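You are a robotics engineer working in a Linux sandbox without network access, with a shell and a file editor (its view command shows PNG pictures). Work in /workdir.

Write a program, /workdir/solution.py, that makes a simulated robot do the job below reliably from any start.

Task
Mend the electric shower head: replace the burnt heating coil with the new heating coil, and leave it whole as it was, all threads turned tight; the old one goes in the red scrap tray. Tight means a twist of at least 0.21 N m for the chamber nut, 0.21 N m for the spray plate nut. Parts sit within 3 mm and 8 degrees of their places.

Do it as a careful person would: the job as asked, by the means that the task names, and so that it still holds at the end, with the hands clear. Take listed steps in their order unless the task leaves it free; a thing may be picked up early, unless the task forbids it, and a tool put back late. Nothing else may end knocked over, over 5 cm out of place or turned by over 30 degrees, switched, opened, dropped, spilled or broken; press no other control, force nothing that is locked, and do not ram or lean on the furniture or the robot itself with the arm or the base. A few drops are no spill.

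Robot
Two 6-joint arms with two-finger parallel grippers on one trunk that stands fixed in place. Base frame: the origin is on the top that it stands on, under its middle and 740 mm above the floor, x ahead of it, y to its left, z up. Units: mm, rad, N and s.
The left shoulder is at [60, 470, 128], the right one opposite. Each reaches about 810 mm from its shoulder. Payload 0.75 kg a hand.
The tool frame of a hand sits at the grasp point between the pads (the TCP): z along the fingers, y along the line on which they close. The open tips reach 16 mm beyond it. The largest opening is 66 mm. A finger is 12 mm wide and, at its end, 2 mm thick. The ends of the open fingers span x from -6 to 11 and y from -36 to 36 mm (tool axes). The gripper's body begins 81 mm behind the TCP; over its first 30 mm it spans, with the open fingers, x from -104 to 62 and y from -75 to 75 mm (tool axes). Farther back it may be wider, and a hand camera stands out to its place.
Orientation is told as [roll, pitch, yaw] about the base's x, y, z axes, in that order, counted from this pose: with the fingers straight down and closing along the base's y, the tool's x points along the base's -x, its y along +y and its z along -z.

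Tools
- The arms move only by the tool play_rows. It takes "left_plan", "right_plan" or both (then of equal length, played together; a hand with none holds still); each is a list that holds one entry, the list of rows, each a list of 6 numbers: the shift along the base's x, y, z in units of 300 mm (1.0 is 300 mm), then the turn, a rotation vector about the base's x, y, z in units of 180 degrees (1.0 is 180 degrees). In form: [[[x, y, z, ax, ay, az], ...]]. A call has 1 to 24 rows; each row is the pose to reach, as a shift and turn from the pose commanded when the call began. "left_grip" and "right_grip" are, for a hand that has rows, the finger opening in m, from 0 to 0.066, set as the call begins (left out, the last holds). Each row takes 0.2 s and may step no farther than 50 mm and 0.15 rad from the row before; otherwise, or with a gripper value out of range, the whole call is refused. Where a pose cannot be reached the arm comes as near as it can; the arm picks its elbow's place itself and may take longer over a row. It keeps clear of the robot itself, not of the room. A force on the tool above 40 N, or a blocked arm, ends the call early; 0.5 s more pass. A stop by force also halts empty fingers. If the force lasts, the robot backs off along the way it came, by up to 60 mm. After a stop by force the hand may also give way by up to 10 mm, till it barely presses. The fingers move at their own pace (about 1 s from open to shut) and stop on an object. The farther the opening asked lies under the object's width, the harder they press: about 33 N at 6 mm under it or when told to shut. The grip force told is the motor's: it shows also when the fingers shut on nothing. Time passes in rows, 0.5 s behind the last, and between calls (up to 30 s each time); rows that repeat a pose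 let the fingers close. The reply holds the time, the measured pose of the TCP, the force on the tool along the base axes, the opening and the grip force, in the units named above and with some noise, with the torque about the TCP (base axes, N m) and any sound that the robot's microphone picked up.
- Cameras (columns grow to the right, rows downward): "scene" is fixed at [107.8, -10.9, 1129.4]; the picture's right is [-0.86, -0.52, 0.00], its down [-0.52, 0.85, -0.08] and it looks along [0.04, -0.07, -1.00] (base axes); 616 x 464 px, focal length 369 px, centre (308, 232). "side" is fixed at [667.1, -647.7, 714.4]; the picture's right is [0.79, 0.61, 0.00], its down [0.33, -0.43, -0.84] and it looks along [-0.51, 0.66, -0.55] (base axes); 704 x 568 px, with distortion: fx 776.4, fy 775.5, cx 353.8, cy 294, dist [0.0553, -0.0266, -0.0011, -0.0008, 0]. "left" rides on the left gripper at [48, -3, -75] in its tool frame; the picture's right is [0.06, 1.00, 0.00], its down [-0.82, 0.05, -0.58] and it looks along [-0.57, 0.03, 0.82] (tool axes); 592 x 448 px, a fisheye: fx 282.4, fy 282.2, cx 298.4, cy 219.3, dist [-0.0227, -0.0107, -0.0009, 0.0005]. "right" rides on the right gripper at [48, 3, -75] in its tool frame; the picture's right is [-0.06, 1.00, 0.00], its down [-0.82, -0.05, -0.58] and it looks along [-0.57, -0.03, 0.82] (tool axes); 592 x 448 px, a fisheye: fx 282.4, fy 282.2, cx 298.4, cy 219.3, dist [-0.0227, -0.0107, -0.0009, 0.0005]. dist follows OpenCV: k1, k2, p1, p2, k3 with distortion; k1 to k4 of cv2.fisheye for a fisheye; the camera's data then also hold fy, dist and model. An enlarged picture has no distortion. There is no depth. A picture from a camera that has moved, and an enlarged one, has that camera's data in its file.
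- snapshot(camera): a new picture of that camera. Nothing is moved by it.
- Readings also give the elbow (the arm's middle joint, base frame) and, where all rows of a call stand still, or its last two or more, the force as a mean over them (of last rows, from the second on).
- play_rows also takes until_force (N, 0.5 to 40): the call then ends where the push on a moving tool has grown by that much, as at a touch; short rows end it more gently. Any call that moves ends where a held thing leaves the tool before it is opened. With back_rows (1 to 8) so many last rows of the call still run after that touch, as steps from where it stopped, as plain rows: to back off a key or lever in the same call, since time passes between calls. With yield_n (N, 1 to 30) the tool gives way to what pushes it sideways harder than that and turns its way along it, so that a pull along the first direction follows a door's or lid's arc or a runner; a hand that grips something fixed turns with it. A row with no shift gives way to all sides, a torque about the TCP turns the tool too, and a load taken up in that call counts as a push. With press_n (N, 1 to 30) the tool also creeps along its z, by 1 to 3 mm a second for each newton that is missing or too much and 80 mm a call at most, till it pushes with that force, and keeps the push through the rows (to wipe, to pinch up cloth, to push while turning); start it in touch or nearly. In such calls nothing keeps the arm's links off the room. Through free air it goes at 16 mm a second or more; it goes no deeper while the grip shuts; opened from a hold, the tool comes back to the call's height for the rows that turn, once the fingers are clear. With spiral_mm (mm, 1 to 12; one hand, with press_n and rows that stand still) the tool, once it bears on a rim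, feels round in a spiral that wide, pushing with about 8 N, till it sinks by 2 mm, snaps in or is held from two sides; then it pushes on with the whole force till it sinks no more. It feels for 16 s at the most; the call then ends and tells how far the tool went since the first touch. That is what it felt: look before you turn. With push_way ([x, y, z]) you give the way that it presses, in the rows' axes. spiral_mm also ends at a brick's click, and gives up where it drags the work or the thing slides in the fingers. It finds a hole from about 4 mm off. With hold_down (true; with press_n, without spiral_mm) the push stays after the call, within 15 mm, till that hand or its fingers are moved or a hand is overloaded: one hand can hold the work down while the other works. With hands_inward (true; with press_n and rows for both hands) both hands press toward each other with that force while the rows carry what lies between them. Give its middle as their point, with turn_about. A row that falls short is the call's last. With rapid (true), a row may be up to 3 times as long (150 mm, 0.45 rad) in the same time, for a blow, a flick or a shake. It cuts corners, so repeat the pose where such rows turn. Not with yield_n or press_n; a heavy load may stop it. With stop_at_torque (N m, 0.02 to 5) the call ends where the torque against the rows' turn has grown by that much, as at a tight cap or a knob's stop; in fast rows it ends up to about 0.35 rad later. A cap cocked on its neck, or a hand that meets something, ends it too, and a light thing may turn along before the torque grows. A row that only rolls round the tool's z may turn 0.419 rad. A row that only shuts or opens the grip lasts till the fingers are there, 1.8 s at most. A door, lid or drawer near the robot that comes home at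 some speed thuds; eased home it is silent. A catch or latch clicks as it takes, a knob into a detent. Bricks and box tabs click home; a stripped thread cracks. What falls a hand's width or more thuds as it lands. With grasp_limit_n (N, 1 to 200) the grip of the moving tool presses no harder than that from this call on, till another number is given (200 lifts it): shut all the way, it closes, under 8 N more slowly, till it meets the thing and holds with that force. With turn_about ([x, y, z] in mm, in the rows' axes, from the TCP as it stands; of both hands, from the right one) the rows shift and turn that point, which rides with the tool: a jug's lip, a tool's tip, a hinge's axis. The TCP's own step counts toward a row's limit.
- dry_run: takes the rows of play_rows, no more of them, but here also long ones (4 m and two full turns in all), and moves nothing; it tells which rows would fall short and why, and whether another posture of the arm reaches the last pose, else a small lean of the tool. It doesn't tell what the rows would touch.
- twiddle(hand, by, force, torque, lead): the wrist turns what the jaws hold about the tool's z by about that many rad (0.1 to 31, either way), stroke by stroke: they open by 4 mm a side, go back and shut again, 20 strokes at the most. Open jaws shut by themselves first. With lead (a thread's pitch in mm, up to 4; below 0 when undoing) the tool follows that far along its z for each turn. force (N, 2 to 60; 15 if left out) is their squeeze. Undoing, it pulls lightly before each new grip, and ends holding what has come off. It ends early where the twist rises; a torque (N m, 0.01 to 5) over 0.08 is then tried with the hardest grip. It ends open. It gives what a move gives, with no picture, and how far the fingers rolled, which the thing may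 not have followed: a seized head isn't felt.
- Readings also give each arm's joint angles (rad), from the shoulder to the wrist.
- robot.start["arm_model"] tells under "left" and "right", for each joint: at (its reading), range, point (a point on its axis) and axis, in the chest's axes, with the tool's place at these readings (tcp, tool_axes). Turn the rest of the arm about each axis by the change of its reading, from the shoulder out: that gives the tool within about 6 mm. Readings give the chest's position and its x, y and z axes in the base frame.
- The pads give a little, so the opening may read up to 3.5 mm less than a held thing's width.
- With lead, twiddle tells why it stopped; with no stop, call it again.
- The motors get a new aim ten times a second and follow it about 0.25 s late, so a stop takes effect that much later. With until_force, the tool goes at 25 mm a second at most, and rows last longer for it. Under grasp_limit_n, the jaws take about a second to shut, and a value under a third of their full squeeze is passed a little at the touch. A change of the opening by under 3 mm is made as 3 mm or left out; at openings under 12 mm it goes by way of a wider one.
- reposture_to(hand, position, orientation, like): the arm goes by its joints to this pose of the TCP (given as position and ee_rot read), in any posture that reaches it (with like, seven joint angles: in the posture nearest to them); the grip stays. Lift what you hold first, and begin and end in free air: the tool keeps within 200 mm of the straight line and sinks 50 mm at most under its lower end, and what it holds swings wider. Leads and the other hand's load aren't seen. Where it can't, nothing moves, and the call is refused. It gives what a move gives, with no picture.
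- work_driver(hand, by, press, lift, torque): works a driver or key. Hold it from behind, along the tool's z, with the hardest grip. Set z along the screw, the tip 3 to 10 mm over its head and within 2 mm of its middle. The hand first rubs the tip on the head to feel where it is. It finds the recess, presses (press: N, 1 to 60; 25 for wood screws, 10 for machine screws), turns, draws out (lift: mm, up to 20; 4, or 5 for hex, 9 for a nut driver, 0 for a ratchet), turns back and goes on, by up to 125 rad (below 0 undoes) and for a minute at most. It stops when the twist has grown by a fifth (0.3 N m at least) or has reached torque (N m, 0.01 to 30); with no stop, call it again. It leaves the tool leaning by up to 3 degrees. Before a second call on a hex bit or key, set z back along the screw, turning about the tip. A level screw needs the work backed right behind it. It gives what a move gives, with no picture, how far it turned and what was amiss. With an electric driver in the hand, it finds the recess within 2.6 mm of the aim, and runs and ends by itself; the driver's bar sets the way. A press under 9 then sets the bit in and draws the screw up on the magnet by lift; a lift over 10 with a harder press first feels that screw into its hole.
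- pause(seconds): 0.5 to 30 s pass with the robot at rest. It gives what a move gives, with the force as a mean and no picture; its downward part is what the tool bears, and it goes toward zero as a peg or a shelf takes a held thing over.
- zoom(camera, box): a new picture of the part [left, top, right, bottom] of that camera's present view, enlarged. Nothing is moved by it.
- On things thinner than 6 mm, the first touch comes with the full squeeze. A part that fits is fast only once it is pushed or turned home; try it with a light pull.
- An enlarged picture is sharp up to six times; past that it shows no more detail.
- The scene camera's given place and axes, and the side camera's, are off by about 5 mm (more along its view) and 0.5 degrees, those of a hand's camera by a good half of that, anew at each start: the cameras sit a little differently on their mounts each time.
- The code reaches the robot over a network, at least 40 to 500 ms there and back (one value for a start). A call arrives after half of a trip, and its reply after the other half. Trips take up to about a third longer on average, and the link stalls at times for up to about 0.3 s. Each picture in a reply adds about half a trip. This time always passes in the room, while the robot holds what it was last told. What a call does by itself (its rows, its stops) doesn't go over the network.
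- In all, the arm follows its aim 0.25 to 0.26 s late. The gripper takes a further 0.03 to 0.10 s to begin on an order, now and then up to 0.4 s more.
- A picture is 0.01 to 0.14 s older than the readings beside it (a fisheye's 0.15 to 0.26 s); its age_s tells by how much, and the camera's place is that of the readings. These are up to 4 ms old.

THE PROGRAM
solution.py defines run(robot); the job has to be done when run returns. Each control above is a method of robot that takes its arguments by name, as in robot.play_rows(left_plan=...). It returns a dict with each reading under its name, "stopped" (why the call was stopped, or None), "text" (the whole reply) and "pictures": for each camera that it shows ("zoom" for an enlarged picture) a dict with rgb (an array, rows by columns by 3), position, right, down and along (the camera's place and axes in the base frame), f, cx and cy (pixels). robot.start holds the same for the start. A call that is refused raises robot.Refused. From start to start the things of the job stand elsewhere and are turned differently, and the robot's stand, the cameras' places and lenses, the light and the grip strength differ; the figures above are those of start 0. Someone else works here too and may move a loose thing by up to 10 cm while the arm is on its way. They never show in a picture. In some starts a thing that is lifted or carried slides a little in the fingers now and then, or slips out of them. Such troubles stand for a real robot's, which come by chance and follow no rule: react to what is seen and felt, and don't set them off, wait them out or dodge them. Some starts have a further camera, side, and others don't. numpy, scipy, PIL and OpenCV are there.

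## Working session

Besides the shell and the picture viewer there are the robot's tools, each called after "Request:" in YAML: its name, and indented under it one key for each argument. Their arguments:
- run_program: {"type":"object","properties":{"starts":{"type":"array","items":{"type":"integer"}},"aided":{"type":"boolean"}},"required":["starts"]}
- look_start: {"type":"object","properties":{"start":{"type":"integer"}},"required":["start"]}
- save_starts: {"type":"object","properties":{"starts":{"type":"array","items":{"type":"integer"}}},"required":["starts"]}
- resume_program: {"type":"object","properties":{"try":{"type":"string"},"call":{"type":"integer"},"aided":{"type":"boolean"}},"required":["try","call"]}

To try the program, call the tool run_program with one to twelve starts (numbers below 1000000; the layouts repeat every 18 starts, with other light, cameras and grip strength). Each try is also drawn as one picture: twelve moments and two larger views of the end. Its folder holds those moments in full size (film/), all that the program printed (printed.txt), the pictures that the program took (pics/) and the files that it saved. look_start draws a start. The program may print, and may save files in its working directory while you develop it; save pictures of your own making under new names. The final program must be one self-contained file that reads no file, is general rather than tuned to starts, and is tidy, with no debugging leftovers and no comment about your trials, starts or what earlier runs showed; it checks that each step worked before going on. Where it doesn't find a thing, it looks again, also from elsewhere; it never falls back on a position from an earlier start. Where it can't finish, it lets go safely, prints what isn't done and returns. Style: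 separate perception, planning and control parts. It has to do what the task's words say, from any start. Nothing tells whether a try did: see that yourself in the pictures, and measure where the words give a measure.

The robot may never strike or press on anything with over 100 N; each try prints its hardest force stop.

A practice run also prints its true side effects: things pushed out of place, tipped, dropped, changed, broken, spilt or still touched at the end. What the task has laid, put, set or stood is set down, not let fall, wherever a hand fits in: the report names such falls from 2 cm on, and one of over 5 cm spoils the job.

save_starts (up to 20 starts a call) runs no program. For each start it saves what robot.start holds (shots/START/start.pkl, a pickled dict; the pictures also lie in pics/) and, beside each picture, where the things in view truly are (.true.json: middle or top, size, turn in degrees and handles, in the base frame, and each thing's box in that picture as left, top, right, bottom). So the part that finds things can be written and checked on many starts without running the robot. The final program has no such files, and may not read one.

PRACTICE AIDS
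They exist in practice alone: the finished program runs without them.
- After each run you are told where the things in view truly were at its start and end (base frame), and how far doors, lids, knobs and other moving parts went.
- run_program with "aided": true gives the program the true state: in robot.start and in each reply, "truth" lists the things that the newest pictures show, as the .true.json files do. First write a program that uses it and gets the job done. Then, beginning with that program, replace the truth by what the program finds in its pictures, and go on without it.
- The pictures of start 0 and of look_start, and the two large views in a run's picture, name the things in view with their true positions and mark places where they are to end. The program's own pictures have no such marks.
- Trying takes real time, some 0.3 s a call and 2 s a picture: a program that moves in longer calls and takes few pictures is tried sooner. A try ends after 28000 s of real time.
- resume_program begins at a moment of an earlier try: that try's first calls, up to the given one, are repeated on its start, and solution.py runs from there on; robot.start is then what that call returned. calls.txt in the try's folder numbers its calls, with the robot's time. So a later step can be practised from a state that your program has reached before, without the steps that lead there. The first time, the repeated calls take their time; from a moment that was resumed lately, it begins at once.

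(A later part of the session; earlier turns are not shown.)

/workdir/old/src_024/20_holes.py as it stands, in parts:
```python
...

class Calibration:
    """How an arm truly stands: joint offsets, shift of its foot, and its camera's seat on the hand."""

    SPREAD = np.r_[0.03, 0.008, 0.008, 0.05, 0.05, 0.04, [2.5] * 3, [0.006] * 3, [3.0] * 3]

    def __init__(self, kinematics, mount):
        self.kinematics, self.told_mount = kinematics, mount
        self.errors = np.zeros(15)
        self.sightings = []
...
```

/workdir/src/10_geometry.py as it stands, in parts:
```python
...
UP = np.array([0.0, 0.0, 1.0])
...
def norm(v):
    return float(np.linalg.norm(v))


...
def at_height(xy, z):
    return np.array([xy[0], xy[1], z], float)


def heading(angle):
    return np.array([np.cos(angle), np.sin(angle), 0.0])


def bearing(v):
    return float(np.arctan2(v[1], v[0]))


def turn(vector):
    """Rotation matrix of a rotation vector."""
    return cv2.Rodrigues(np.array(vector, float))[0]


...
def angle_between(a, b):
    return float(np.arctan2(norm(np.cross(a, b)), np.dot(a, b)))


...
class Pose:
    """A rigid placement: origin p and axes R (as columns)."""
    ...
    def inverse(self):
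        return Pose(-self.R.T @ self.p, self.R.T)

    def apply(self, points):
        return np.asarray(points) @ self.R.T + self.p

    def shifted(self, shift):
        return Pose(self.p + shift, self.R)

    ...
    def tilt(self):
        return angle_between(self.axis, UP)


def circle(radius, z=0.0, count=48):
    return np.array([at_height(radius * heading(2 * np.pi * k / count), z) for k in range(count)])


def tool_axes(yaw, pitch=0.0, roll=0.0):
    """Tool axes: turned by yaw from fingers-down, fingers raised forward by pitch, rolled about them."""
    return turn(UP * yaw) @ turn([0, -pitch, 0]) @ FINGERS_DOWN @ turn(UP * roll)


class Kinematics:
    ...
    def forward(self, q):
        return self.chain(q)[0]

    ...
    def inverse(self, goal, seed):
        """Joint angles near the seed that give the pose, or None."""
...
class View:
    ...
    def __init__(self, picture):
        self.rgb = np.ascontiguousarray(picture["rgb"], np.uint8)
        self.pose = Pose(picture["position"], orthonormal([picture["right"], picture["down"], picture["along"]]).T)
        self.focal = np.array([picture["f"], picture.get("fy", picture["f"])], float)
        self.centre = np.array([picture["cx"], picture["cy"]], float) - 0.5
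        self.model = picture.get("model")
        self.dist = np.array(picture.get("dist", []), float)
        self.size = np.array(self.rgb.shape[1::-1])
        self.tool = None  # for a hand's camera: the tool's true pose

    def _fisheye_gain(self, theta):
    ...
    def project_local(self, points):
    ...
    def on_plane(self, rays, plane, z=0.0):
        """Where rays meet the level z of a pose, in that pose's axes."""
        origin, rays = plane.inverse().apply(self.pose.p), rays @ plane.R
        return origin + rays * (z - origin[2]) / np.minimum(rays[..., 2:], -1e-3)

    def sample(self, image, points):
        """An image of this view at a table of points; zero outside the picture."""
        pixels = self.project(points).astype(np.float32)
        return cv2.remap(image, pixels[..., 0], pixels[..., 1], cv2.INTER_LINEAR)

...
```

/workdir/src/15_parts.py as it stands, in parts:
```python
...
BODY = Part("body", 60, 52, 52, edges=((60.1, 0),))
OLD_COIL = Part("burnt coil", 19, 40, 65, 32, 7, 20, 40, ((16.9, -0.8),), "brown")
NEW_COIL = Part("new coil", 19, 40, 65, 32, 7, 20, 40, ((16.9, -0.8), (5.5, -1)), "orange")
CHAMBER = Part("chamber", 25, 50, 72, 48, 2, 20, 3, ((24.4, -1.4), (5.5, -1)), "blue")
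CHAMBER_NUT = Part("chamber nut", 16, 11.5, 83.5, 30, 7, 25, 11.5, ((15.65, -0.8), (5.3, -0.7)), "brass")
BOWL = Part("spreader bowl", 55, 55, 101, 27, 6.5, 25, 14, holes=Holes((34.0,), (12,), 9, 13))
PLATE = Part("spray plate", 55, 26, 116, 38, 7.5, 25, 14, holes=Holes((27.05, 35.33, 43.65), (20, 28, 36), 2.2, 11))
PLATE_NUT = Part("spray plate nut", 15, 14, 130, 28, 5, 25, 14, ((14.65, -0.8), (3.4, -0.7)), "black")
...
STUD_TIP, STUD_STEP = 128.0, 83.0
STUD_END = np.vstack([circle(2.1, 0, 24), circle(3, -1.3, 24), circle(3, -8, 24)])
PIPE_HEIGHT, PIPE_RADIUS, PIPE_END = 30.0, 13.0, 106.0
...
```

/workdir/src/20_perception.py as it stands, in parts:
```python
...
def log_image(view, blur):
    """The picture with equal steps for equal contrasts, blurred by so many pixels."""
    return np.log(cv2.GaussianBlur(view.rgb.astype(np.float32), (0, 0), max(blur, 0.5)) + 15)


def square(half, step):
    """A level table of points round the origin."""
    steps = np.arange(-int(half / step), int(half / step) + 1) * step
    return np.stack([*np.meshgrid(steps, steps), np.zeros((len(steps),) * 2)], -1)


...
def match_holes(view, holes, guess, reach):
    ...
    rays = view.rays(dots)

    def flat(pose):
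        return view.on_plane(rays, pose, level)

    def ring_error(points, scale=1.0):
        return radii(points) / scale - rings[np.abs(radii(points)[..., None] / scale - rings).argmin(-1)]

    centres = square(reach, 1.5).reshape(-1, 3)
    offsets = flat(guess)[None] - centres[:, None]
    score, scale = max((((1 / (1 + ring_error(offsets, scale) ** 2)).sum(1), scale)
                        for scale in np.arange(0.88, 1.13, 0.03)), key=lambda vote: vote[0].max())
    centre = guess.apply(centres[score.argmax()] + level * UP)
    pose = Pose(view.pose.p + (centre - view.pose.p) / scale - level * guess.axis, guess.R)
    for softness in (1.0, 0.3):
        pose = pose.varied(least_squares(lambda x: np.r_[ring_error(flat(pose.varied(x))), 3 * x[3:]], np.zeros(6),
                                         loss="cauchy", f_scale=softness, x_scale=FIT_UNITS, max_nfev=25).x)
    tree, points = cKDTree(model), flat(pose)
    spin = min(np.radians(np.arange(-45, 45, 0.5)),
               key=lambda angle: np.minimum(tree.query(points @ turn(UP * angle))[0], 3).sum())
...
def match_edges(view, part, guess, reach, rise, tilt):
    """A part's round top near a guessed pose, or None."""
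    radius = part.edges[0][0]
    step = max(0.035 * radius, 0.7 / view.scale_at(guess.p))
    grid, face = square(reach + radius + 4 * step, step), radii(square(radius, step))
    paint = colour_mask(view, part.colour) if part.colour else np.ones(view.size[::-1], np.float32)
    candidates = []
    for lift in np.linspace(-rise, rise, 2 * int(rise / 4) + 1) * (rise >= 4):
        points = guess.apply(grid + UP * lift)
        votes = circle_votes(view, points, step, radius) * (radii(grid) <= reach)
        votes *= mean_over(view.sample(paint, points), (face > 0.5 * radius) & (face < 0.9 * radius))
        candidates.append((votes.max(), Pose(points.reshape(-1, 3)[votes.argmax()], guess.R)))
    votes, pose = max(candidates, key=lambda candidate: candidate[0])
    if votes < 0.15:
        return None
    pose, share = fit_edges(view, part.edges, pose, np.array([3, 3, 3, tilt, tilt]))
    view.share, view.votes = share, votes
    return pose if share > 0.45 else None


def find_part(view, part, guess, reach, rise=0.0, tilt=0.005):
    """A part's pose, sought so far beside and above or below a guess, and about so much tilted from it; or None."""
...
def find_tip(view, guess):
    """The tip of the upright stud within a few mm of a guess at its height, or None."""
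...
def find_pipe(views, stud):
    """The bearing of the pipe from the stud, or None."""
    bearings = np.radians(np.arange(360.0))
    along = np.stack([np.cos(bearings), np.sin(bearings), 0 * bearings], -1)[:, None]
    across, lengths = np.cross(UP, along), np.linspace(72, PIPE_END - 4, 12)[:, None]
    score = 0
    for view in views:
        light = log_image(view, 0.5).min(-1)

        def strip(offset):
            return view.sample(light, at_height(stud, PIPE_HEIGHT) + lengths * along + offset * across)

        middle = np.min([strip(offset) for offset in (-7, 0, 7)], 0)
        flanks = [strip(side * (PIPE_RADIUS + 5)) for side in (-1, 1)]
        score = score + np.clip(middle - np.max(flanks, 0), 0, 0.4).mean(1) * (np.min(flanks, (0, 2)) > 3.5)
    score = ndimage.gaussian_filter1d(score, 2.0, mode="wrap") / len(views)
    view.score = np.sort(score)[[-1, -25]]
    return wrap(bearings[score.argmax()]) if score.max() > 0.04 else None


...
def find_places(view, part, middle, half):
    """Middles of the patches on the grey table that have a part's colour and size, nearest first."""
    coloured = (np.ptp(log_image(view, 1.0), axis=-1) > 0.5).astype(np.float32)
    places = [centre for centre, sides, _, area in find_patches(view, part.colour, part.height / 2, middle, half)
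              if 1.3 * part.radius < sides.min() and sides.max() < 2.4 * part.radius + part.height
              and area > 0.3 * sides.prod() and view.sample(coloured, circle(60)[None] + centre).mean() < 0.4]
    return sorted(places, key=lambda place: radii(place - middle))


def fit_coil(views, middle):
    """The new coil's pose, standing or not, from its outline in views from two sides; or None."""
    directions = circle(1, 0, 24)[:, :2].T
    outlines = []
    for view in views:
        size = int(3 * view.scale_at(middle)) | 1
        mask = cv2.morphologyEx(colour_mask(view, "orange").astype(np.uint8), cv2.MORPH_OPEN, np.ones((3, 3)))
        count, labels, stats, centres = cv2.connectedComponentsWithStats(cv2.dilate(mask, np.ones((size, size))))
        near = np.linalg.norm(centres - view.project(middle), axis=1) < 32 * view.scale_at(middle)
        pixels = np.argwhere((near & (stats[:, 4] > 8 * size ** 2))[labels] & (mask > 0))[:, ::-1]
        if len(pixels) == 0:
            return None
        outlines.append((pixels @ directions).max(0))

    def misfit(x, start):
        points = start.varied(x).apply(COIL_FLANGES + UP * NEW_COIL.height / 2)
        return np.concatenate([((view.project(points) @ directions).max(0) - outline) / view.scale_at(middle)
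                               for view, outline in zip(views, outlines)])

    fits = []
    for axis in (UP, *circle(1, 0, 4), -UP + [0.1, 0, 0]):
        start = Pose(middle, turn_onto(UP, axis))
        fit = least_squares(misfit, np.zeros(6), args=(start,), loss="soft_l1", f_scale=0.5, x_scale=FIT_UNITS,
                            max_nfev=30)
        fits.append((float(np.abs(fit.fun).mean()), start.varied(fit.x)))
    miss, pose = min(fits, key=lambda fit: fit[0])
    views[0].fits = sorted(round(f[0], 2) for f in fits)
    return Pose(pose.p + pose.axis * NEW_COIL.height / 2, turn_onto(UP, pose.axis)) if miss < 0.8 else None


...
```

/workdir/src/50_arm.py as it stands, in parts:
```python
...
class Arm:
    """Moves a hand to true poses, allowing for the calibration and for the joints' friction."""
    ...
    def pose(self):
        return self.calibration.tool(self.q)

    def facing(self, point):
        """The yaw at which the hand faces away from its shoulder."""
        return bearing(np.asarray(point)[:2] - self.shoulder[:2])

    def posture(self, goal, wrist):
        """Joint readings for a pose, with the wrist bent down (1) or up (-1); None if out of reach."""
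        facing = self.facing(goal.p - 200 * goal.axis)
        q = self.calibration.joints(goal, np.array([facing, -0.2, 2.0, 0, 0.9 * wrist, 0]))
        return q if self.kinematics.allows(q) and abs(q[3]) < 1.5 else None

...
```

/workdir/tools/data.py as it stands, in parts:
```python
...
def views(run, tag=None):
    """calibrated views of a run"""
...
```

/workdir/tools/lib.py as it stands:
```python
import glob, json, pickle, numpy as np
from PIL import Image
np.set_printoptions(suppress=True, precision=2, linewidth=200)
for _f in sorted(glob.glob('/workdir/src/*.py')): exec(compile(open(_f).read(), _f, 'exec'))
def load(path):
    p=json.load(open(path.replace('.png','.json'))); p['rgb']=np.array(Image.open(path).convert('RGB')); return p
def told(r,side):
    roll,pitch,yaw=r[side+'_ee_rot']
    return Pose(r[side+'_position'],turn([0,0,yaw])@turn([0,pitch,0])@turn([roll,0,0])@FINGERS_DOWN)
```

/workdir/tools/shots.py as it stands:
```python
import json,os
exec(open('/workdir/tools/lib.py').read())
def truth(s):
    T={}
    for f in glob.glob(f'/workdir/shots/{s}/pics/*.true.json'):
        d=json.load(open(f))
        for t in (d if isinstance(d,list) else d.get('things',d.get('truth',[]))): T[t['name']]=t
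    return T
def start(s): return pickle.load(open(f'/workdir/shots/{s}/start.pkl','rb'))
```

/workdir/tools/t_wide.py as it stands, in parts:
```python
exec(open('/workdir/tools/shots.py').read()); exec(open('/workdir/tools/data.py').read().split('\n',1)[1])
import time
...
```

```bash
cd /workdir && cat > /tmp/a.py <<'E'
exec(open('/workdir/tools/lib.py').read())
d=pickle.load(open('/workdir/runs/024_start3/log.pkl','rb'))
last=None
for n,name,kw,r in d['log']:
    T={t['name']:t for t in r.get('truth') or []}
    if 'spray plate nut' in T and 'shower head body' in T and (n<125 or n>734):
        v=(T['spray plate nut']['yaw']-T['shower head body']['yaw'])%360
        if v!=last: print(n,name,v,T['spray plate nut']['foot_top_z'])
        last=v
print(d['log'][547][3]['text'])
print({k:v for k,v in d['log'][440][3].items() if k not in('truth','text')})
print(d['start']['arm_model']['left'])
E
python3 /tmp/a.py
```

```text
1 play_rows 0.0 [116.0, 130.0]
113 play_rows 3.0 [116.0, 130.0]
114 play_rows 5.0 [116.0, 130.0]
115 play_rows 7.0 [116.0, 130.0]
116 play_rows 10.0 [116.0, 130.0]
117 play_rows 12.0 [116.0, 130.0]
118 play_rows 17.0 [116.0, 130.0]
119 play_rows 22.0 [116.0, 130.0]
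120 play_rows 26.0 [116.0, 130.0]
121 play_rows 30.0 [116.0, 130.0]
122 play_rows 35.0 [116.0, 130.0]
123 play_rows 320.0 [117.0, 131.0]
735 play_rows 186.0 [116.0, 130.0]
758 play_rows 185.0 [117.0, 132.0]
time_s: 961.3
left_position: [166.1, 18.7, 96.7]
left_ee_rot: [0.016, 0.033, -2.552]
left_force: [0.7, 3.2, 0.9]
left_ft_torque: [0.01, 0.08, -0.07]
left_width: 29.6
left_gripper_force: 33.1
left_joint angles: [1.356, 0.41, 0.0, 1.44, -0.038, 1.288, -1.185]
left_elbow: [97.0, 299.9, 379.0]
right_position: [168.1, -84.7, 34.0]
right_ee_rot: [-0.017, -1.005, 1.42]
right_force: [1.2, 0.1, -0.2]
right_ft_torque: [0.17, -0.04, 0.04]
right_width: 26.3
right_gripper_force: 33.2
right_joint angles: [1.223, 0.168, 0.0, 2.546, -0.272, -0.586, 0.12]
right_elbow: [96.9, -368.0, 414.0]
left joints allow a turn about the tool's z of: [1.745, -4.189]
chest position: [0.0, -0.1, 128.0]
chest axes: [[1.0, 0.0, 0.0], [0.0, 1.0, 0.0], [0.0, 0.0, 1.0]]
stops so far: 1, the hardest at 41 N
stopped in row 12 (left hand): the torque grew by the amount asked; the commanded pose is now the measured one
{'stopped': None, 'time_s': 758.7, 'left_position': [112.7, 235.0, 311.0], 'left_ee_rot': [0.028, -0.03, -1.414], 'left_force': [1.8, -0.5, -0.7], 'left_ft_torque': [-0.02, 0.02, 0.02], 'left_width': 65.9, 'left_gripper_force': 0.0, 'left_joint angles': [1.374, -0.374, 0.0, 1.669, -0.028, 1.817, -0.049], 'left_elbow': [49.1, 523.0, 429.0], 'right_position': [168.9, 6.6, 81.4], 'right_ee_rot': [0.035, 0.039, 1.33], 'right_force': [2.3, 6.0, 25.0], 'right_ft_torque': [-0.16, 0.08, 0.04], 'right_width': 20.7, 'right_gripper_force': 0.2, 'right_joint angles': [1.332, 0.541, 0.0, 1.278, 0.037, 1.361, -0.007], 'right_elbow': [109.1, -270.0, 355.0], "right joints allow a turn about the tool's z of": [2.967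, -2.967], 'chest position': [0.0, -0.1, 128.0], 'chest axes': [[1.0, 0.0, 0.0001], [0.0, 1.0, 0.0], [-0.0001, 0.0, 1.0]], 'heard': 'snap', 'pictures': {}}
{'at': [0.63163, -0.20804, 0.00017, 1.52105, 0.00105, 1.84202, 0.63006], 'range': [[-3.05433, 3.05433], [-1.81514, 1.22173], [0.0, 0.0], [0.03491, 3.10669], [-3.05433, 3.05433], [-1.8326, 2.19911], [-3.05433, 3.05433]], 'point': [[60.0, 470.0, -48.0], [60.0, 470.0, 0.0], [60.0, 470.0, 0.0], [57.0, 472.2, 305.9], [213.1, 358.0, 356.8], [291.1, 300.9, 382.3], [289.9, 301.6, 277.6]], 'axis': [[0.0, 0.0, -1.0], [0.5905, 0.807, 0.0], [0.0, 0.0, 0.0], [0.5905, 0.807, 0.0], [-0.7804, 0.571, -0.2549], [0.5907, 0.8069, -0.0011], [0.0115, -0.0071, 0.9999]], 'slides': [False, False, False, False, False, False, False], 'tcp': [288.9, 302.3, 182.6], 'tool_axes': [[-0.9999, 0.0012, 0.0107], [0.0012, 1.0, 0.007], [-0.0107, 0.0071, -0.9999]]}
```

```bash
cd /workdir && grep -h breakaway runs/02[2-4]_*/trace.txt | cut -c1-220; grep -h "reposture" runs/010_start2/trace.txt runs/016_start2/trace.txt | cut -c1-300 | head; grep -n "reposture" runs/016_start2/calls.txt | head -3; ls runs/024_start3/film | head -20; cat runs/024_start3/printed.txt | head
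```

```text
[120 155s] breakaway 21/0.12/15 20/0.18/15 14/0.09/16 16/0.14/16 13/0.08/16 10/0.07/16 9/0.06/16 11/0.03/16 5/0.05/16 10/0.04/16 12/0.07/16 27.9
[123 163s] breakaway 16/0.15/167 17/0.17/167 9/0.17/167 13/0.10/167 13/0.09/167 11/0.12/167 11/0.09/167 7/0.03/167 5/0.04/167 13/0.03/167 10/0.02/167 28.6
[119 161s] breakaway 26/0.16/169 27/0.17/169 24/0.12/169 19/0.08/169 18/0.10/169 18/0.10/169 20/0.08/169 7/0.05/169 10/0.04/169 8/0.02/169 10/0.05/169 28.1
[121 176s] breakaway 21/0.16/169 21/0.14/169 22/0.10/169 17/0.10/169 20/0.12/169 19/0.12/169 15/0.08/169 15/0.06/169 14/0.05/169 12/0.02/169 11/0.05/169 28.5
[120 198s] breakaway 21/0.14/169 22/0.14/169 19/0.13/169 13/0.11/169 18/0.12/169 17/0.09/169 13/0.07/169 9/0.08/169 12/0.06/169 8/0.03/169 9/0.05/169 28.6
[119 153s] breakaway 20/0.16/15 16/0.13/15 17/0.08/15 17/0.13/15 16/0.07/15 13/0.06/15 10/0.10/15 8/0.08/15 11/0.06/15 6/0.02/15 12/0.04/15 28.1
[245 378s] breakaway 41/0.33/15 55/0.47/15 48/0.43/15 37/0.27/15 29/0.22/15 24/0.17/15 11/0.10/15 14/0.08/15 7/0.01/15 9/0.07/15 7/0.02/15 30.2
[115 150s] breakaway 21/0.12/168 23/0.17/168 17/0.14/168 19/0.11/168 19/0.16/168 19/0.11/168 9/0.08/168 11/0.08/168 15/0.04/168 16/0.05/168 9/0.08/168 27.9
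[244 380s] breakaway 27/0.22/168 14/0.15/168 10/0.07/168 18/0.13/168 36/0.32/168 53/0.41/168 46/0.41/168 36/0.25/168 21/0.13/168 25/0.13/168 17/0.04/168 29.6
[122 166s] breakaway 25/0.17/168 22/0.10/168 24/0.14/168 21/0.11/168 22/0.09/168 20/0.09/168 15/0.08/168 6/0.05/168 11/0.01/168 13/0.08/168 16/0.04/168 28.5
[246 394s] breakaway 7/-0.03/167 5/0.07/167 21/0.17/167 33/0.27/167 41/0.34/167 55/0.44/167 51/0.41/167 31/0.22/167 23/0.12/167 20/0.13/167 11/0.03/167 29.6
[120 162s] breakaway 26/0.13/168 18/0.13/168 18/0.14/168 17/0.11/168 20/0.07/168 16/0.09/168 17/0.05/168 16/0.08/168 19/0.06/168 13/0.05/168 14/0.00/168 28.4
[242 386s] breakaway 19/0.11/167 17/0.15/167 29/0.19/167 35/0.28/167 41/0.35/167 49/0.45/167 52/0.45/167 37/0.23/167 28/0.17/167 16/0.08/167 12/0.04/167 29.6
[1 1s] reposture [-4.72 12.68  3.65  2.13 -4.33 -1.03]
1:1 1.4 s reposture_to
00_0s.png
01_40s.png
02_79s.png
03_130s.png
04_210s.png
05_330s.png
06_458s.png
07_633s.png
08_784s.png
09_965s.png
10_1127s.png
11_1352s.png
```

```bash
cd /workdir && cat > /tmp/a.py <<'E'
exec(open('/workdir/tools/shots.py').read())
class R: pass
r=R(); r.start=start(0)
A=Arm.__new__(Arm)
import importlib
src=open('/workdir/old/src_024/20_holes.py').read(); exec(src[src.index('class Calibration'):])
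A=Arm(r,'left')
for rad in (120,140,155,170,190,210):
    for z in (20,56,120,200,320):
        p=at_height(A.shoulder+rad*heading(-1.5),z); q=A.posture(Pose(p,tool_axes(A.facing(p))),1)
        print(rad,z,q)
E
python3 /tmp/a.py
```

```text
120 20 [-1.5  -0.56  2.83  0.    0.87 -0.  ]
120 56 [-1.5  -0.69  2.75  0.    1.08 -0.  ]
120 120 [-1.5  -0.8   2.57  0.    1.37 -0.  ]
120 200 [-1.5  -0.82  2.31  0.    1.65 -0.  ]
120 320 [-1.5  -0.72  1.85  0.    2.01 -0.  ]
140 20 [-1.5  -0.46  2.78  0.    0.83 -0.  ]
140 56 [-1.5  -0.59  2.7   0.    1.03 -0.  ]
140 120 [-1.5  -0.71  2.53  0.    1.32 -0.  ]
140 200 [-1.5  -0.75  2.28  0.    1.61 -0.  ]
140 320 [-1.5  -0.66  1.82  0.    1.97 -0.  ]
155 20 [-1.5  -0.4   2.73  0.    0.81 -0.  ]
155 56 [-1.5  -0.52  2.66  0.    1.   -0.  ]
155 120 [-1.5  -0.65  2.5   0.    1.29 -0.  ]
155 200 [-1.5  -0.69  2.25  0.    1.58 -0.  ]
155 320 [-1.5  -0.61  1.8   0.    1.95 -0.  ]
170 20 [-1.5  -0.34  2.69  0.    0.79 -0.  ]
170 56 [-1.5  -0.46  2.62  0.    0.98 -0.  ]
170 120 [-1.5  -0.58  2.46  0.    1.26 -0.  ]
170 200 [-1.5  -0.63  2.22  0.    1.55 -0.  ]
170 320 [-1.5  -0.57  1.77  0.    1.93 -0.  ]
190 20 [-1.5  -0.26  2.63  0.    0.78 -0.  ]
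190 56 [-1.5  -0.38  2.56  0.    0.96 -0.  ]
190 120 [-1.5  -0.5   2.41  0.    1.23 -0.  ]
190 200 [-1.5  -0.56  2.18  0.    1.53 -0.  ]
190 320 [-1.5  -0.5   1.73  0.    1.91 -0.  ]
210 20 [-1.5  -0.2   2.56  0.    0.78 -0.  ]
210 56 [-1.5  -0.3   2.5   0.    0.94 -0.  ]
210 120 [-1.5  -0.43  2.36  0.    1.21 -0.  ]
210 200 [-1.5  -0.49  2.13  0.    1.5  -0.  ]
210 320 [-1.5  -0.44  1.69  0.    1.89 -0.  ]
```

```bash
cd /workdir && python3 - <<'E'
import re
p='src/20_perception.py'; s=open(p).read()
s=s.replace("    view.share, view.votes = share, votes\n","")
s=s.replace("    view.score = np.sort(score)[[-1, -25]]\n","")
s=s.replace("    views[0].fits = sorted(round(f[0], 2) for f in fits)\n","")
s=s.replace("if score.max() > 0.04 else None","if score.max() > 0.08 else None")
s=s.replace("""    centres = square(reach, 1.5).reshape(-1, 3)
    offsets""","""    centres = square(reach, 1.5).reshape(-1, 3)
    crowd = cKDTree(flat(guess)).query_ball_point(centres, 1.15 * rings[-1], return_length=True)
    centres = centres[crowd >= min(crowd.max(), 1.5 * enough)]
    offsets""")
s=s.replace("""    coloured = (np.ptp(log_image(view, 1.0), axis=-1) > 0.5).astype(np.float32)
""","")
s=s.replace("""              and area > 0.3 * sides.prod() and view.sample(coloured, circle(60)[None] + centre).mean() < 0.4]""","""              and area > 0.3 * sides.prod()]""")
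s=s.replace('Middles of the patches on the grey table that have','Middles of the patches that have')
open(p,'w').write(s)
p='src/15_parts.py'; s=open(p).read()
s=s.replace("np.vstack([circle(2.1, 0, 24), circle(3, -1.3, 24), circle(3, -8, 24)])","np.vstack([circle(2.1, -0.5, 24), circle(3, -2.2, 24), circle(3, -8, 24)])")
s=s.replace('48, 2, 20, 3, (','48, 2, 20, 7, (').replace('27, 6.5, 25, 14,','27, 6.5, 25, 15,').replace('38, 7.5, 25, 14,','38, 7.5, 25, 15,')
open(p,'w').write(s)
p='src/10_geometry.py'; s=open(p).read()
s=s.replace("""        return angle_between(self.axis, UP)

""","""        return angle_between(self.axis, UP)

    @property
    def yaw(self):
        return bearing(self.R[:, 0])

""",1)
s=s.replace("""def circle(radius""","""def upright(point, z, yaw=0.0):
    return Pose(at_height(point, z), turn(UP * yaw))


def circle(radius""",1)
s=s.replace("""    def sample(self""","""    def levelled(self, point, z):
        \"\"\"The point at height z that is seen in line with this one.\"\"\"
        return self.on_plane(point - self.pose.p, Pose(np.zeros(3)), z)

    def sample(self""",1)
s=s.replace("        self.tool = None  # for a hand's camera: the tool's true pose\n","")
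open(p,'w').write(s)
E
cat > src/30_calibration.py <<'E'


class Calibration:
    """How an arm truly stands: joint offsets, shift of its foot, and its camera's seat on the hand."""

    SPREAD = np.r_[0.03, 0.008, 0.008, 0.05, 0.05, 0.04, [2.5] * 3, [0.006] * 3, [3.0] * 3]

    def __init__(self, kinematics, mount):
        self.kinematics, self.told_mount = kinematics, mount
        self.errors = np.zeros(15)

    @property
    def mount(self):
        return Pose(self.told_mount.p + self.errors[12:], turn(self.errors[9:12]) @ self.told_mount.R)

    def tool(self, q):
        """The tool's true pose at these readings."""
        return self.kinematics.forward(q + self.errors[:6]).shifted(self.errors[6:9])

    def joints(self, tool, seed):
        """The readings at which the tool truly has this pose, or None."""
        q = self.kinematics.inverse(tool.shifted(-self.errors[6:9]), seed + self.errors[:6])
        return None if q is None else q - self.errors[:6]

    def fit(self, sightings, plate, doubt):
        """Fit the errors to sightings (readings, view, holes, pixels) of the level spray plate, whose place is known
        to within some doubt. Gives the plate's pose and the worst view's misfit in mm."""

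        def plate_at(x):
            return upright(plate.p[:2] + x[15:17], PLATE.top, plate.yaw + x[17])

        def misfits(x):
            self.errors = x[:15]
            for q, view, points, pixels in sightings:
                local = ((self.tool(q) * self.mount).inverse() * plate_at(x)).apply(points)
                yield (view.project_local(local) - pixels).ravel() * norm(local.mean(0)) / view.focal[0]

        spread = np.r_[self.SPREAD, doubt, doubt, 0.3]
        best = least_squares(lambda x: np.concatenate([0.5 * x / spread, *misfits(x)]),
                             np.r_[self.errors, 0, 0, 0], x_scale=spread, max_nfev=20).x
        return plate_at(best), max(float(np.sqrt(np.mean(miss ** 2))) for miss in misfits(best))
E
cat > /tmp/a.py <<'E'
exec(open('/workdir/tools/t_parts.py').read().split("if __name__")[0])
import time
# confusion test on head views and lifted views
def head(v):
    t=v.truth['shower head body']; return at_height(np.array(t['centre'],float)-23*heading(np.radians(t['yaw']+90)),0)
ALL=[PLATE_NUT,PLATE,BOWL,CHAMBER_NUT,CHAMBER,OLD_COIL,NEW_COIL,BODY]
for r in ['024_start3','024_start0','024_start1','024_start5']:
  for v in views(r,['nut','on head','coil','bare','lifted','site','pipe bearing']):
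    if 'shower head body' not in v.truth: continue
    c=head(v); out=[]
    for part in ALL:
        f=find_part(v,part,upright(c+[2,-1,0],part.top+3),10,6)
        if f: out.append('%s %s'%(part.name,(f.p-at_height(c,part.top)).round(1)))
    tip=find_tip(v,at_height(c+[1,1,0],STUD_TIP))
    print(r[4:],v.tag,'Z' if v.zoom else '-','|',*out,'| tip',None if tip is None else (tip-c)[:2].round(1))
E
python3 /tmp/a.py | sed -E 's/ +/ /g; s/\[ /[/g' | cut -c1-220
```

```text
start3 pipe bearing - | spray plate nut [0.9 5.6 8. ] spray plate [0.8 -0.2 0.1] body [0.6 1.6 -4.7] | tip [0.8 -3. ]
start3 site - | spray plate nut [0.7 0.2 -2.2] spray plate [0.7 0.1 -0.2] burnt coil [-5.9 -7.6 15.2] | tip [0. -0.5]
start3 nut spray plate nut Z | spray plate nut [0.5 0.3 -0.4] spray plate [0.7 -0.1 -0.2] burnt coil [4.6 -12.3 5.1] | tip None
start3 lifted spray plate nut - | spray plate nut [1.7 -7.2 14. ] spray plate [0.5 -0.1 0. ] spreader bowl [-25.1 79.2 148.4] | tip None
start3 on head spray plate Z | spray plate [0.8 0.1 -0.2] | tip [0.8 0.6]
start3 lifted spray plate - | spray plate [0. -0.3 13.9] | tip [0.8 -1. ]
start3 on head spreader bowl Z | spreader bowl [0.8 0.3 0.5] | tip [0.8 0.7]
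start3 lifted spreader bowl - | spray plate nut [-1.5 7. -3.2] spreader bowl [0.3 0.1 13.8] | tip [0.9 0.2]
start3 nut chamber nut Z | chamber nut [0.5 0.9 0.7] chamber [0.8 0.5 -0.2] burnt coil [1.7 -2.7 6.5] new coil [1.7 -2.6 6.6] body [0.7 0.4 -0.3] | tip [0.8 0.7]
start3 lifted chamber nut - | spray plate nut [2.2 -7.5 5.4] chamber nut [-0.5 -1.4 16.2] chamber [0.5 -0.3 -2.4] burnt coil [0.8 -6.8 8.8] new coil [0.8 -6.7 8.6] body [0.6 0. 0. ] | tip [0.5 0.5]
start3 on head heating chamber Z | chamber [0.8 0.5 -0.2] body [0.8 0.4 -0.3] | tip [0.7 0.7]
start3 lifted heating chamber - | spray plate nut [9.1 -5.8 8.4] chamber [-0.4 0.8 12. ] body [-0.9 0.3 -4.3] | tip [0.1 0.6]
start3 coil Z | chamber nut [-0.1 4.5 -5.5] burnt coil [0.6 1.3 -0.2] new coil [0.6 1.3 -0.1] body [2.3 -1.3 -4.4] | tip [0.7 1. ]
start3 coil pre Z | burnt coil [0.4 -0.4 -0.5] new coil [0.4 -0.2 -0.6] body [0.3 0.4 1.2] | tip None
start3 bare Z | spreader bowl [-9. -8.9 142.7] body [0.4 0.5 0.5] | tip [0.6 1.4]
start3 bare Z | body [-2.3 0.2 -3.1] | tip [0.2 0.6]
start3 on head new heating coil Z | chamber nut [-1.2 -3.7 -5.1] burnt coil [-1.9 -5.9 -11.1] new coil [-0.4 -0.5 0.8] body [-0.3 0.3 0.5] | tip None
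start3 on head heating chamber Z | chamber [0.6 -0.5 -0. ] body [0.5 -0. -0.2] | tip [0.5 0.6]
start3 on head chamber nut Z | chamber nut [0. 0.1 0.7] chamber [0.6 -1.1 -0.8] burnt coil [3.7 -1.7 6.5] new coil [3.7 -1.7 6.3] body [0.6 -0.2 -0.4] | tip [1.1 -0.4]
start3 on head spreader bowl Z | spreader bowl [0.9 -0.4 0.3] body [2.4 -4.8 20.8] | tip [0.8 0.1]
start3 on head spray plate Z | spray plate [-0.1 -0.9 0.1] | tip [0.6 -0.2]
start3 on head spray plate nut Z | spray plate nut [0.7 1.1 -0.6] spray plate [0.5 0.5 -0.2] burnt coil [12.2 -5.4 4.8] | tip None
start3 site - | spray plate nut [0.5 -0.2 -2.4] spray plate [0.6 -0.6 -0.1] burnt coil [10. -7.5 14.8] | tip None
start0 pipe bearing - | spray plate nut [-2.5 5.5 7.2] spray plate [-0.2 0.6 -0.1] body [-0.9 2.6 -4.5] | tip [0.3 -0.9]
start0 site - | spray plate nut [0.8 0.6 -1.1] spray plate [0.8 0.4 0.2] | tip [1. -0.2]
start0 nut spray plate nut Z | spray plate nut [-0.2 -0.5 0. ] spray plate [-0. -0.1 0.1] | tip None
start0 lifted spray plate nut - | spray plate nut [7.6 6.8 1.7] spray plate [-0.2 -0.1 0.2] | tip None
start0 on head spray plate Z | spray plate [0.1 -0.4 0.3] | tip [0.1 -0.6]
start0 lifted spray plate - | spray plate [-0.6 -1.1 14.6] | tip [-0.3 0. ]
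start0 on head spreader bowl Z | spreader bowl [-0.1 -0.7 0.7] | tip [-0.1 -0.9]
start0 lifted spreader bowl - | spreader bowl [0.5 -1.1 13.1] | tip [0.8 -0.2]
start0 nut chamber nut Z | chamber nut [-0.4 -1.1 1.4] chamber [-0.2 -0.5 -0.2] burnt coil [0.8 2.1 7.5] new coil [0.8 2.1 7.4] body [-0.2 -0.3 0.3] | tip [0. -0.7]
start0 lifted chamber nut - | spray plate nut [-3.5 -7.8 -2.7] chamber nut [-1.3 2.4 13. ] chamber [-0.1 -0.3 0.8] burnt coil [0.8 6.7 -1.3] new coil [-0.7 9.2 -5. ] body [0.1 -0.1 0.9] | tip [0.1 -0.9]
start0 on head heating chamber Z | chamber [-0.3 -0.2 0. ] body [-0.3 -0.1 0. ] | tip [-0.2 -0.6]
start0 lifted heating chamber - | chamber [-0.4 -0.4 12.3] body [0.3 -0.6 -1.2] | tip [0. -1.7]
start0 coil Z | chamber nut [-1.5 -3.9 -4.7] burnt coil [-0.4 -0.8 0.5] new coil [-0.5 -0.9 0.8] body [-0.2 0. 0.1] | tip [-0.1 -0.4]
start0 coil pre Z | burnt coil [0.6 0.4 -1. ] body [0.6 0. 0.1] | tip None
start0 bare Z | burnt coil [1. 0.5 1.2] new coil [1. 0.5 1.3] body [0.9 -0.3 0.4] | tip [0.7 -0.4]
start0 bare Z | burnt coil [0.5 -0. 1.7] new coil [0.4 -0. 1.6] body [0.7 0. 0.3] | tip [1.1 0.1]
start0 on head new heating coil Z | new coil [1.7 -0.6 7.4] body [0.9 -0. 0.4] | tip None
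start0 on head heating chamber Z | body [-0.5 -0.3 0.3] | tip [-0.5 -0.8]
start0 on head chamber nut Z | | tip None
start0 on head spreader bowl Z | spreader bowl [-1.4 0.3 24. ] | tip [-0.5 0. ]
start0 on head spray plate Z | spray plate [-1.7 -0.1 23.3] | tip None
start1 pipe bearing - | spray plate nut [-0.7 6.6 8.9] spray plate [0.2 0.3 0.2] body [-0.5 2.2 -5.9] | tip [0.6 -1.6]
start1 site - | spray plate nut [-0.6 0.2 0.2] spray plate [-1.1 -0.5 -0.2] | tip [-1.4 -0.9]
start1 nut spray plate nut Z | spray plate nut [-1.1 0.4 0.5] spray plate [-0.9 -0.4 -0.4] | tip None
start1 lifted spray plate nut - | spray plate nut [-0.2 -2.4 16. ] spray plate [-0.6 -0. -0.4] | tip None
start1 on head spray plate Z | spray plate [-0.4 -0. -0.1] | tip [-0.6 -0.4]
start1 lifted spray plate - | spray plate [-0.4 -0.2 12.5] | tip [-0.3 -0.7]
start1 on head spreader bowl Z | spreader bowl [0.1 -0.7 0.2] | tip [-0.7 -0.2]
start1 lifted spreader bowl - | spray plate nut [-3.1 7. -3.6] spreader bowl [-0.4 -0.3 12.4] | tip [-0.8 -0.1]
start1 nut chamber nut Z | chamber nut [-0.8 -0.2 0.8] chamber [-0.6 -0.9 -0.3] burnt coil [0.6 -4.1 6. ] new coil [0.6 -4.1 5.9] body [-0.7 -1.2 -0.5] | tip [-0.5 -0.3]
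start1 lifted chamber nut - | spray plate nut [2.3 -3.9 10. ] chamber nut [1.8 -2.5 14.3] chamber [-2. -0.2 -1.2] burnt coil [1.9 -6.6 10.3] new coil [2.7 -7.1 8. ] body [-1.9 -0.2 0.1] | tip [-1.9 0.8]
start1 on head heating chamber Z | chamber [-1.6 -0. -0.2] body [-1.7 -0.3 -0.4] | tip [-1.4 0.4]
start1 lifted heating chamber - | spray plate nut [2.7 6.2 -1.7] chamber [-0.9 -0.3 13. ] body [-2.3 0.3 -4.2] | tip [-2.1 1.4]
start1 coil Z | burnt coil [-1.7 0.6 0.9] new coil [-1.7 0.6 0.9] body [-1.5 -0.4 -0.3] | tip [-1.3 0.4]
start1 coil pre Z | burnt coil [-0.7 -1.2 0.3] new coil [-0.8 -1.6 0.6] body [-1.5 3.4 -3.5] | tip None
start1 bare Z | body [0.5 -0.5 -0.3] | tip [0.4 -0.8]
start1 bare Z | body [-3. 1.7 -7.4] | tip [0.8 -0.6]
start1 on head new heating coil Z | chamber nut [-0.4 -4.5 -5.6] burnt coil [-1.1 -7.3 -11. ] new coil [0.5 -0.7 -0.3] body [0.5 -0.4 0.1] | tip [0.5 -0.4]
start5 pipe bearing - | spray plate nut [-0.3 1.4 1.8] spray plate [0.2 -0.2 0.3] body [0. 1.3 -4.9] | tip [0.5 -2.3]
start5 site - | spray plate nut [-0.1 -0. -0.8] spray plate [-0.2 -0.3 -0. ] | tip [-0.7 -0.8]
start5 nut spray plate nut Z | spray plate nut [-0.2 0.1 0.7] spray plate [0.2 -0.5 0.2] | tip None
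start5 lifted spray plate nut - | spray plate nut [1.4 -6. -3.8] spray plate [-0.5 -0.3 0.4] | tip None
start5 on head spray plate Z | spray plate [-0.1 -0.6 0.3] | tip [-0.1 -0.3]
start5 lifted spray plate - | spray plate [0.1 -1.5 14.8] | tip None
start5 on head spreader bowl Z | spreader bowl [0. -0.8 0.9] | tip [0. -0.6]
start5 lifted spreader bowl - | spray plate nut [-2.8 5.5 -4.4] spreader bowl [-0.2 -1.6 17. ] | tip [-0.1 -0.5]
start5 nut chamber nut Z | chamber nut [-0.1 -0.2 0.6] chamber [0.1 -0.6 0.2] burnt coil [1. -3.7 6.5] new coil [1. -3.7 6.3] body [0.2 -0.8 -0.1] | tip [-0.2 -0.5]
start5 lifted chamber nut - | spray plate nut [3.1 -8.4 9.6] chamber nut [0.5 -4.1 -4.1] chamber [-0. -1. -1.4] burnt coil [1.8 -7.4 7.1] new coil [1.8 -7.4 6.6] body [0.3 0.2 -4.4] | tip [0. -0.4]
start5 on head heating chamber Z | chamber [0.5 -0.2 0.2] body [0.6 -0.3 -0. ] | tip [0.2 -0.1]
start5 lifted heating chamber - | spray plate nut [-8.3 -5.3 2.9] chamber [0.7 -1.7 11.3] body [0.4 0.3 -4.6] | tip [-0.1 0.3]
start5 coil Z | burnt coil [0.2 0.3 0.6] new coil [0.2 0.4 0.9] body [0.5 -0.5 -0. ] | tip [0.1 -0.2]
start5 coil pre Z | burnt coil [-0.9 -1.1 0.3] new coil [-0.9 -1.2 0.4] body [-0.2 -1.7 2.8] | tip None
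```

```bash
cd /workdir && for r in 024_start0 024_start1 024_start3 024_start5; do echo $r; grep "stroke" runs/$r/trace.txt | head -15 | sed -E 's/.*lean [0-9.]+ ([0-9.]+) body.*tilt ([0-9]+).*/\1(\2)/' | tr '\n' ' '; echo; done; cat > /tmp/a.py <<'E'
exec(open('/workdir/tools/lib.py').read())
d=pickle.load(open('/workdir/runs/024_start3/log.pkl','rb'))
for n,name,kw,r in d['log']:
    if 123<=n<=140 or 510<=n<=520: print(n,name,r['time_s'],{k:(len(v[0]) if 'plan' in k else v) for k,v in kw.items()},r.get('left_width'))
E
python3 /tmp/a.py | cut -c1-150
```

```text
024_start0
117.0(0) 118.0(0) 119.0(0) 120.0(0) 120.0(0) 121.0(0) 123.0(0) 122.0(0) 73.0(0) 74.0(0) 74.0(0) 75.0(0) 76.0(0) 77.0(0) 78.0(0) 
024_start1
117.0(0) 117.0(0) 118.0(0) 119.0(0) 120.0(0) 120.0(0) 121.0(0) 122.0(0) 73.0(0) 74.0(0) 74.0(0) 75.0(0) 76.0(0) 77.0(0) 78.0(0) 
024_start3
117.0(0) 118.0(0) 119.0(0) 120.0(0) 120.0(0) 121.0(0) 122.0(0) 122.0(0) 73.0(0) 74.0(0) 74.0(0) 75.0(0) 76.0(0) 77.0(0) 77.0(0) 
024_start5
117.0(0) 118.0(0) 119.0(0) 120.0(1) 120.0(0) 121.0(0) 122.0(1) 122.0(0) 73.0(0) 74.0(0) 74.0(0) 75.0(0) 76.0(0) 77.0(0) 77.0(0) 
123 play_rows 169.1 {'left_plan': 13} 28.1
124 play_rows 170.3 {'left_plan': 1, 'left_grip': 0.044} 44.4
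125 play_rows 174.2 {'left_plan': 16} 44.4
126 play_rows 175.8 {'left_plan': 5} 44.4
127 play_rows 177.1 {'grasp_limit_n': 200.0, 'left_plan': 1, 'left_grip': 0.0} 27.8
128 play_rows 178.2 {'left_plan': 2} 27.8
129 play_rows 181.7 {'left_plan': 14} 27.8
130 play_rows 182.9 {'left_plan': 1, 'left_grip': 0.044} 43.7
131 play_rows 186.8 {'left_plan': 16} 43.7
132 play_rows 188.4 {'left_plan': 5} 43.7
133 play_rows 189.5 {'grasp_limit_n': 200.0, 'left_plan': 1, 'left_grip': 0.0} 27.8
134 play_rows 190.6 {'left_plan': 2} 27.8
135 play_rows 194.2 {'left_plan': 15} 27.8
136 play_rows 195.3 {'left_plan': 1, 'left_grip': 0.044} 43.7
137 play_rows 199.2 {'left_plan': 16} 43.7
138 play_rows 200.4 {'grasp_limit_n': 200.0, 'left_plan': 1, 'left_grip': 0.0} 27.8
139 play_rows 201.5 {'left_plan': 2} 27.8
140 play_rows 205.0 {'left_plan': 14} 27.8
510 play_rows 877.2 {'left_plan': 5} 29.6
511 play_rows 878.5 {'left_plan': 3} 29.6
512 play_rows 882.3 {'stop_at_torque': 0.1, 'left_plan': 14} 29.6
513 play_rows 883.6 {'left_plan': 3} 29.6
514 play_rows 884.7 {'left_plan': 1, 'left_grip': 0.044} 43.7
515 play_rows 888.5 {'left_plan': 16} 43.7
516 play_rows 890.2 {'left_plan': 5} 43.7
517 play_rows 891.5 {'grasp_limit_n': 200.0, 'left_plan': 1, 'left_grip': 0.0} 30.0
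518 play_rows 892.5 {'left_plan': 2} 30.0
519 play_rows 896.6 {'stop_at_torque': 0.1, 'left_plan': 15} 29.6
520 play_rows 897.6 {'left_plan': 1, 'left_grip': 0.044} 43.7
```

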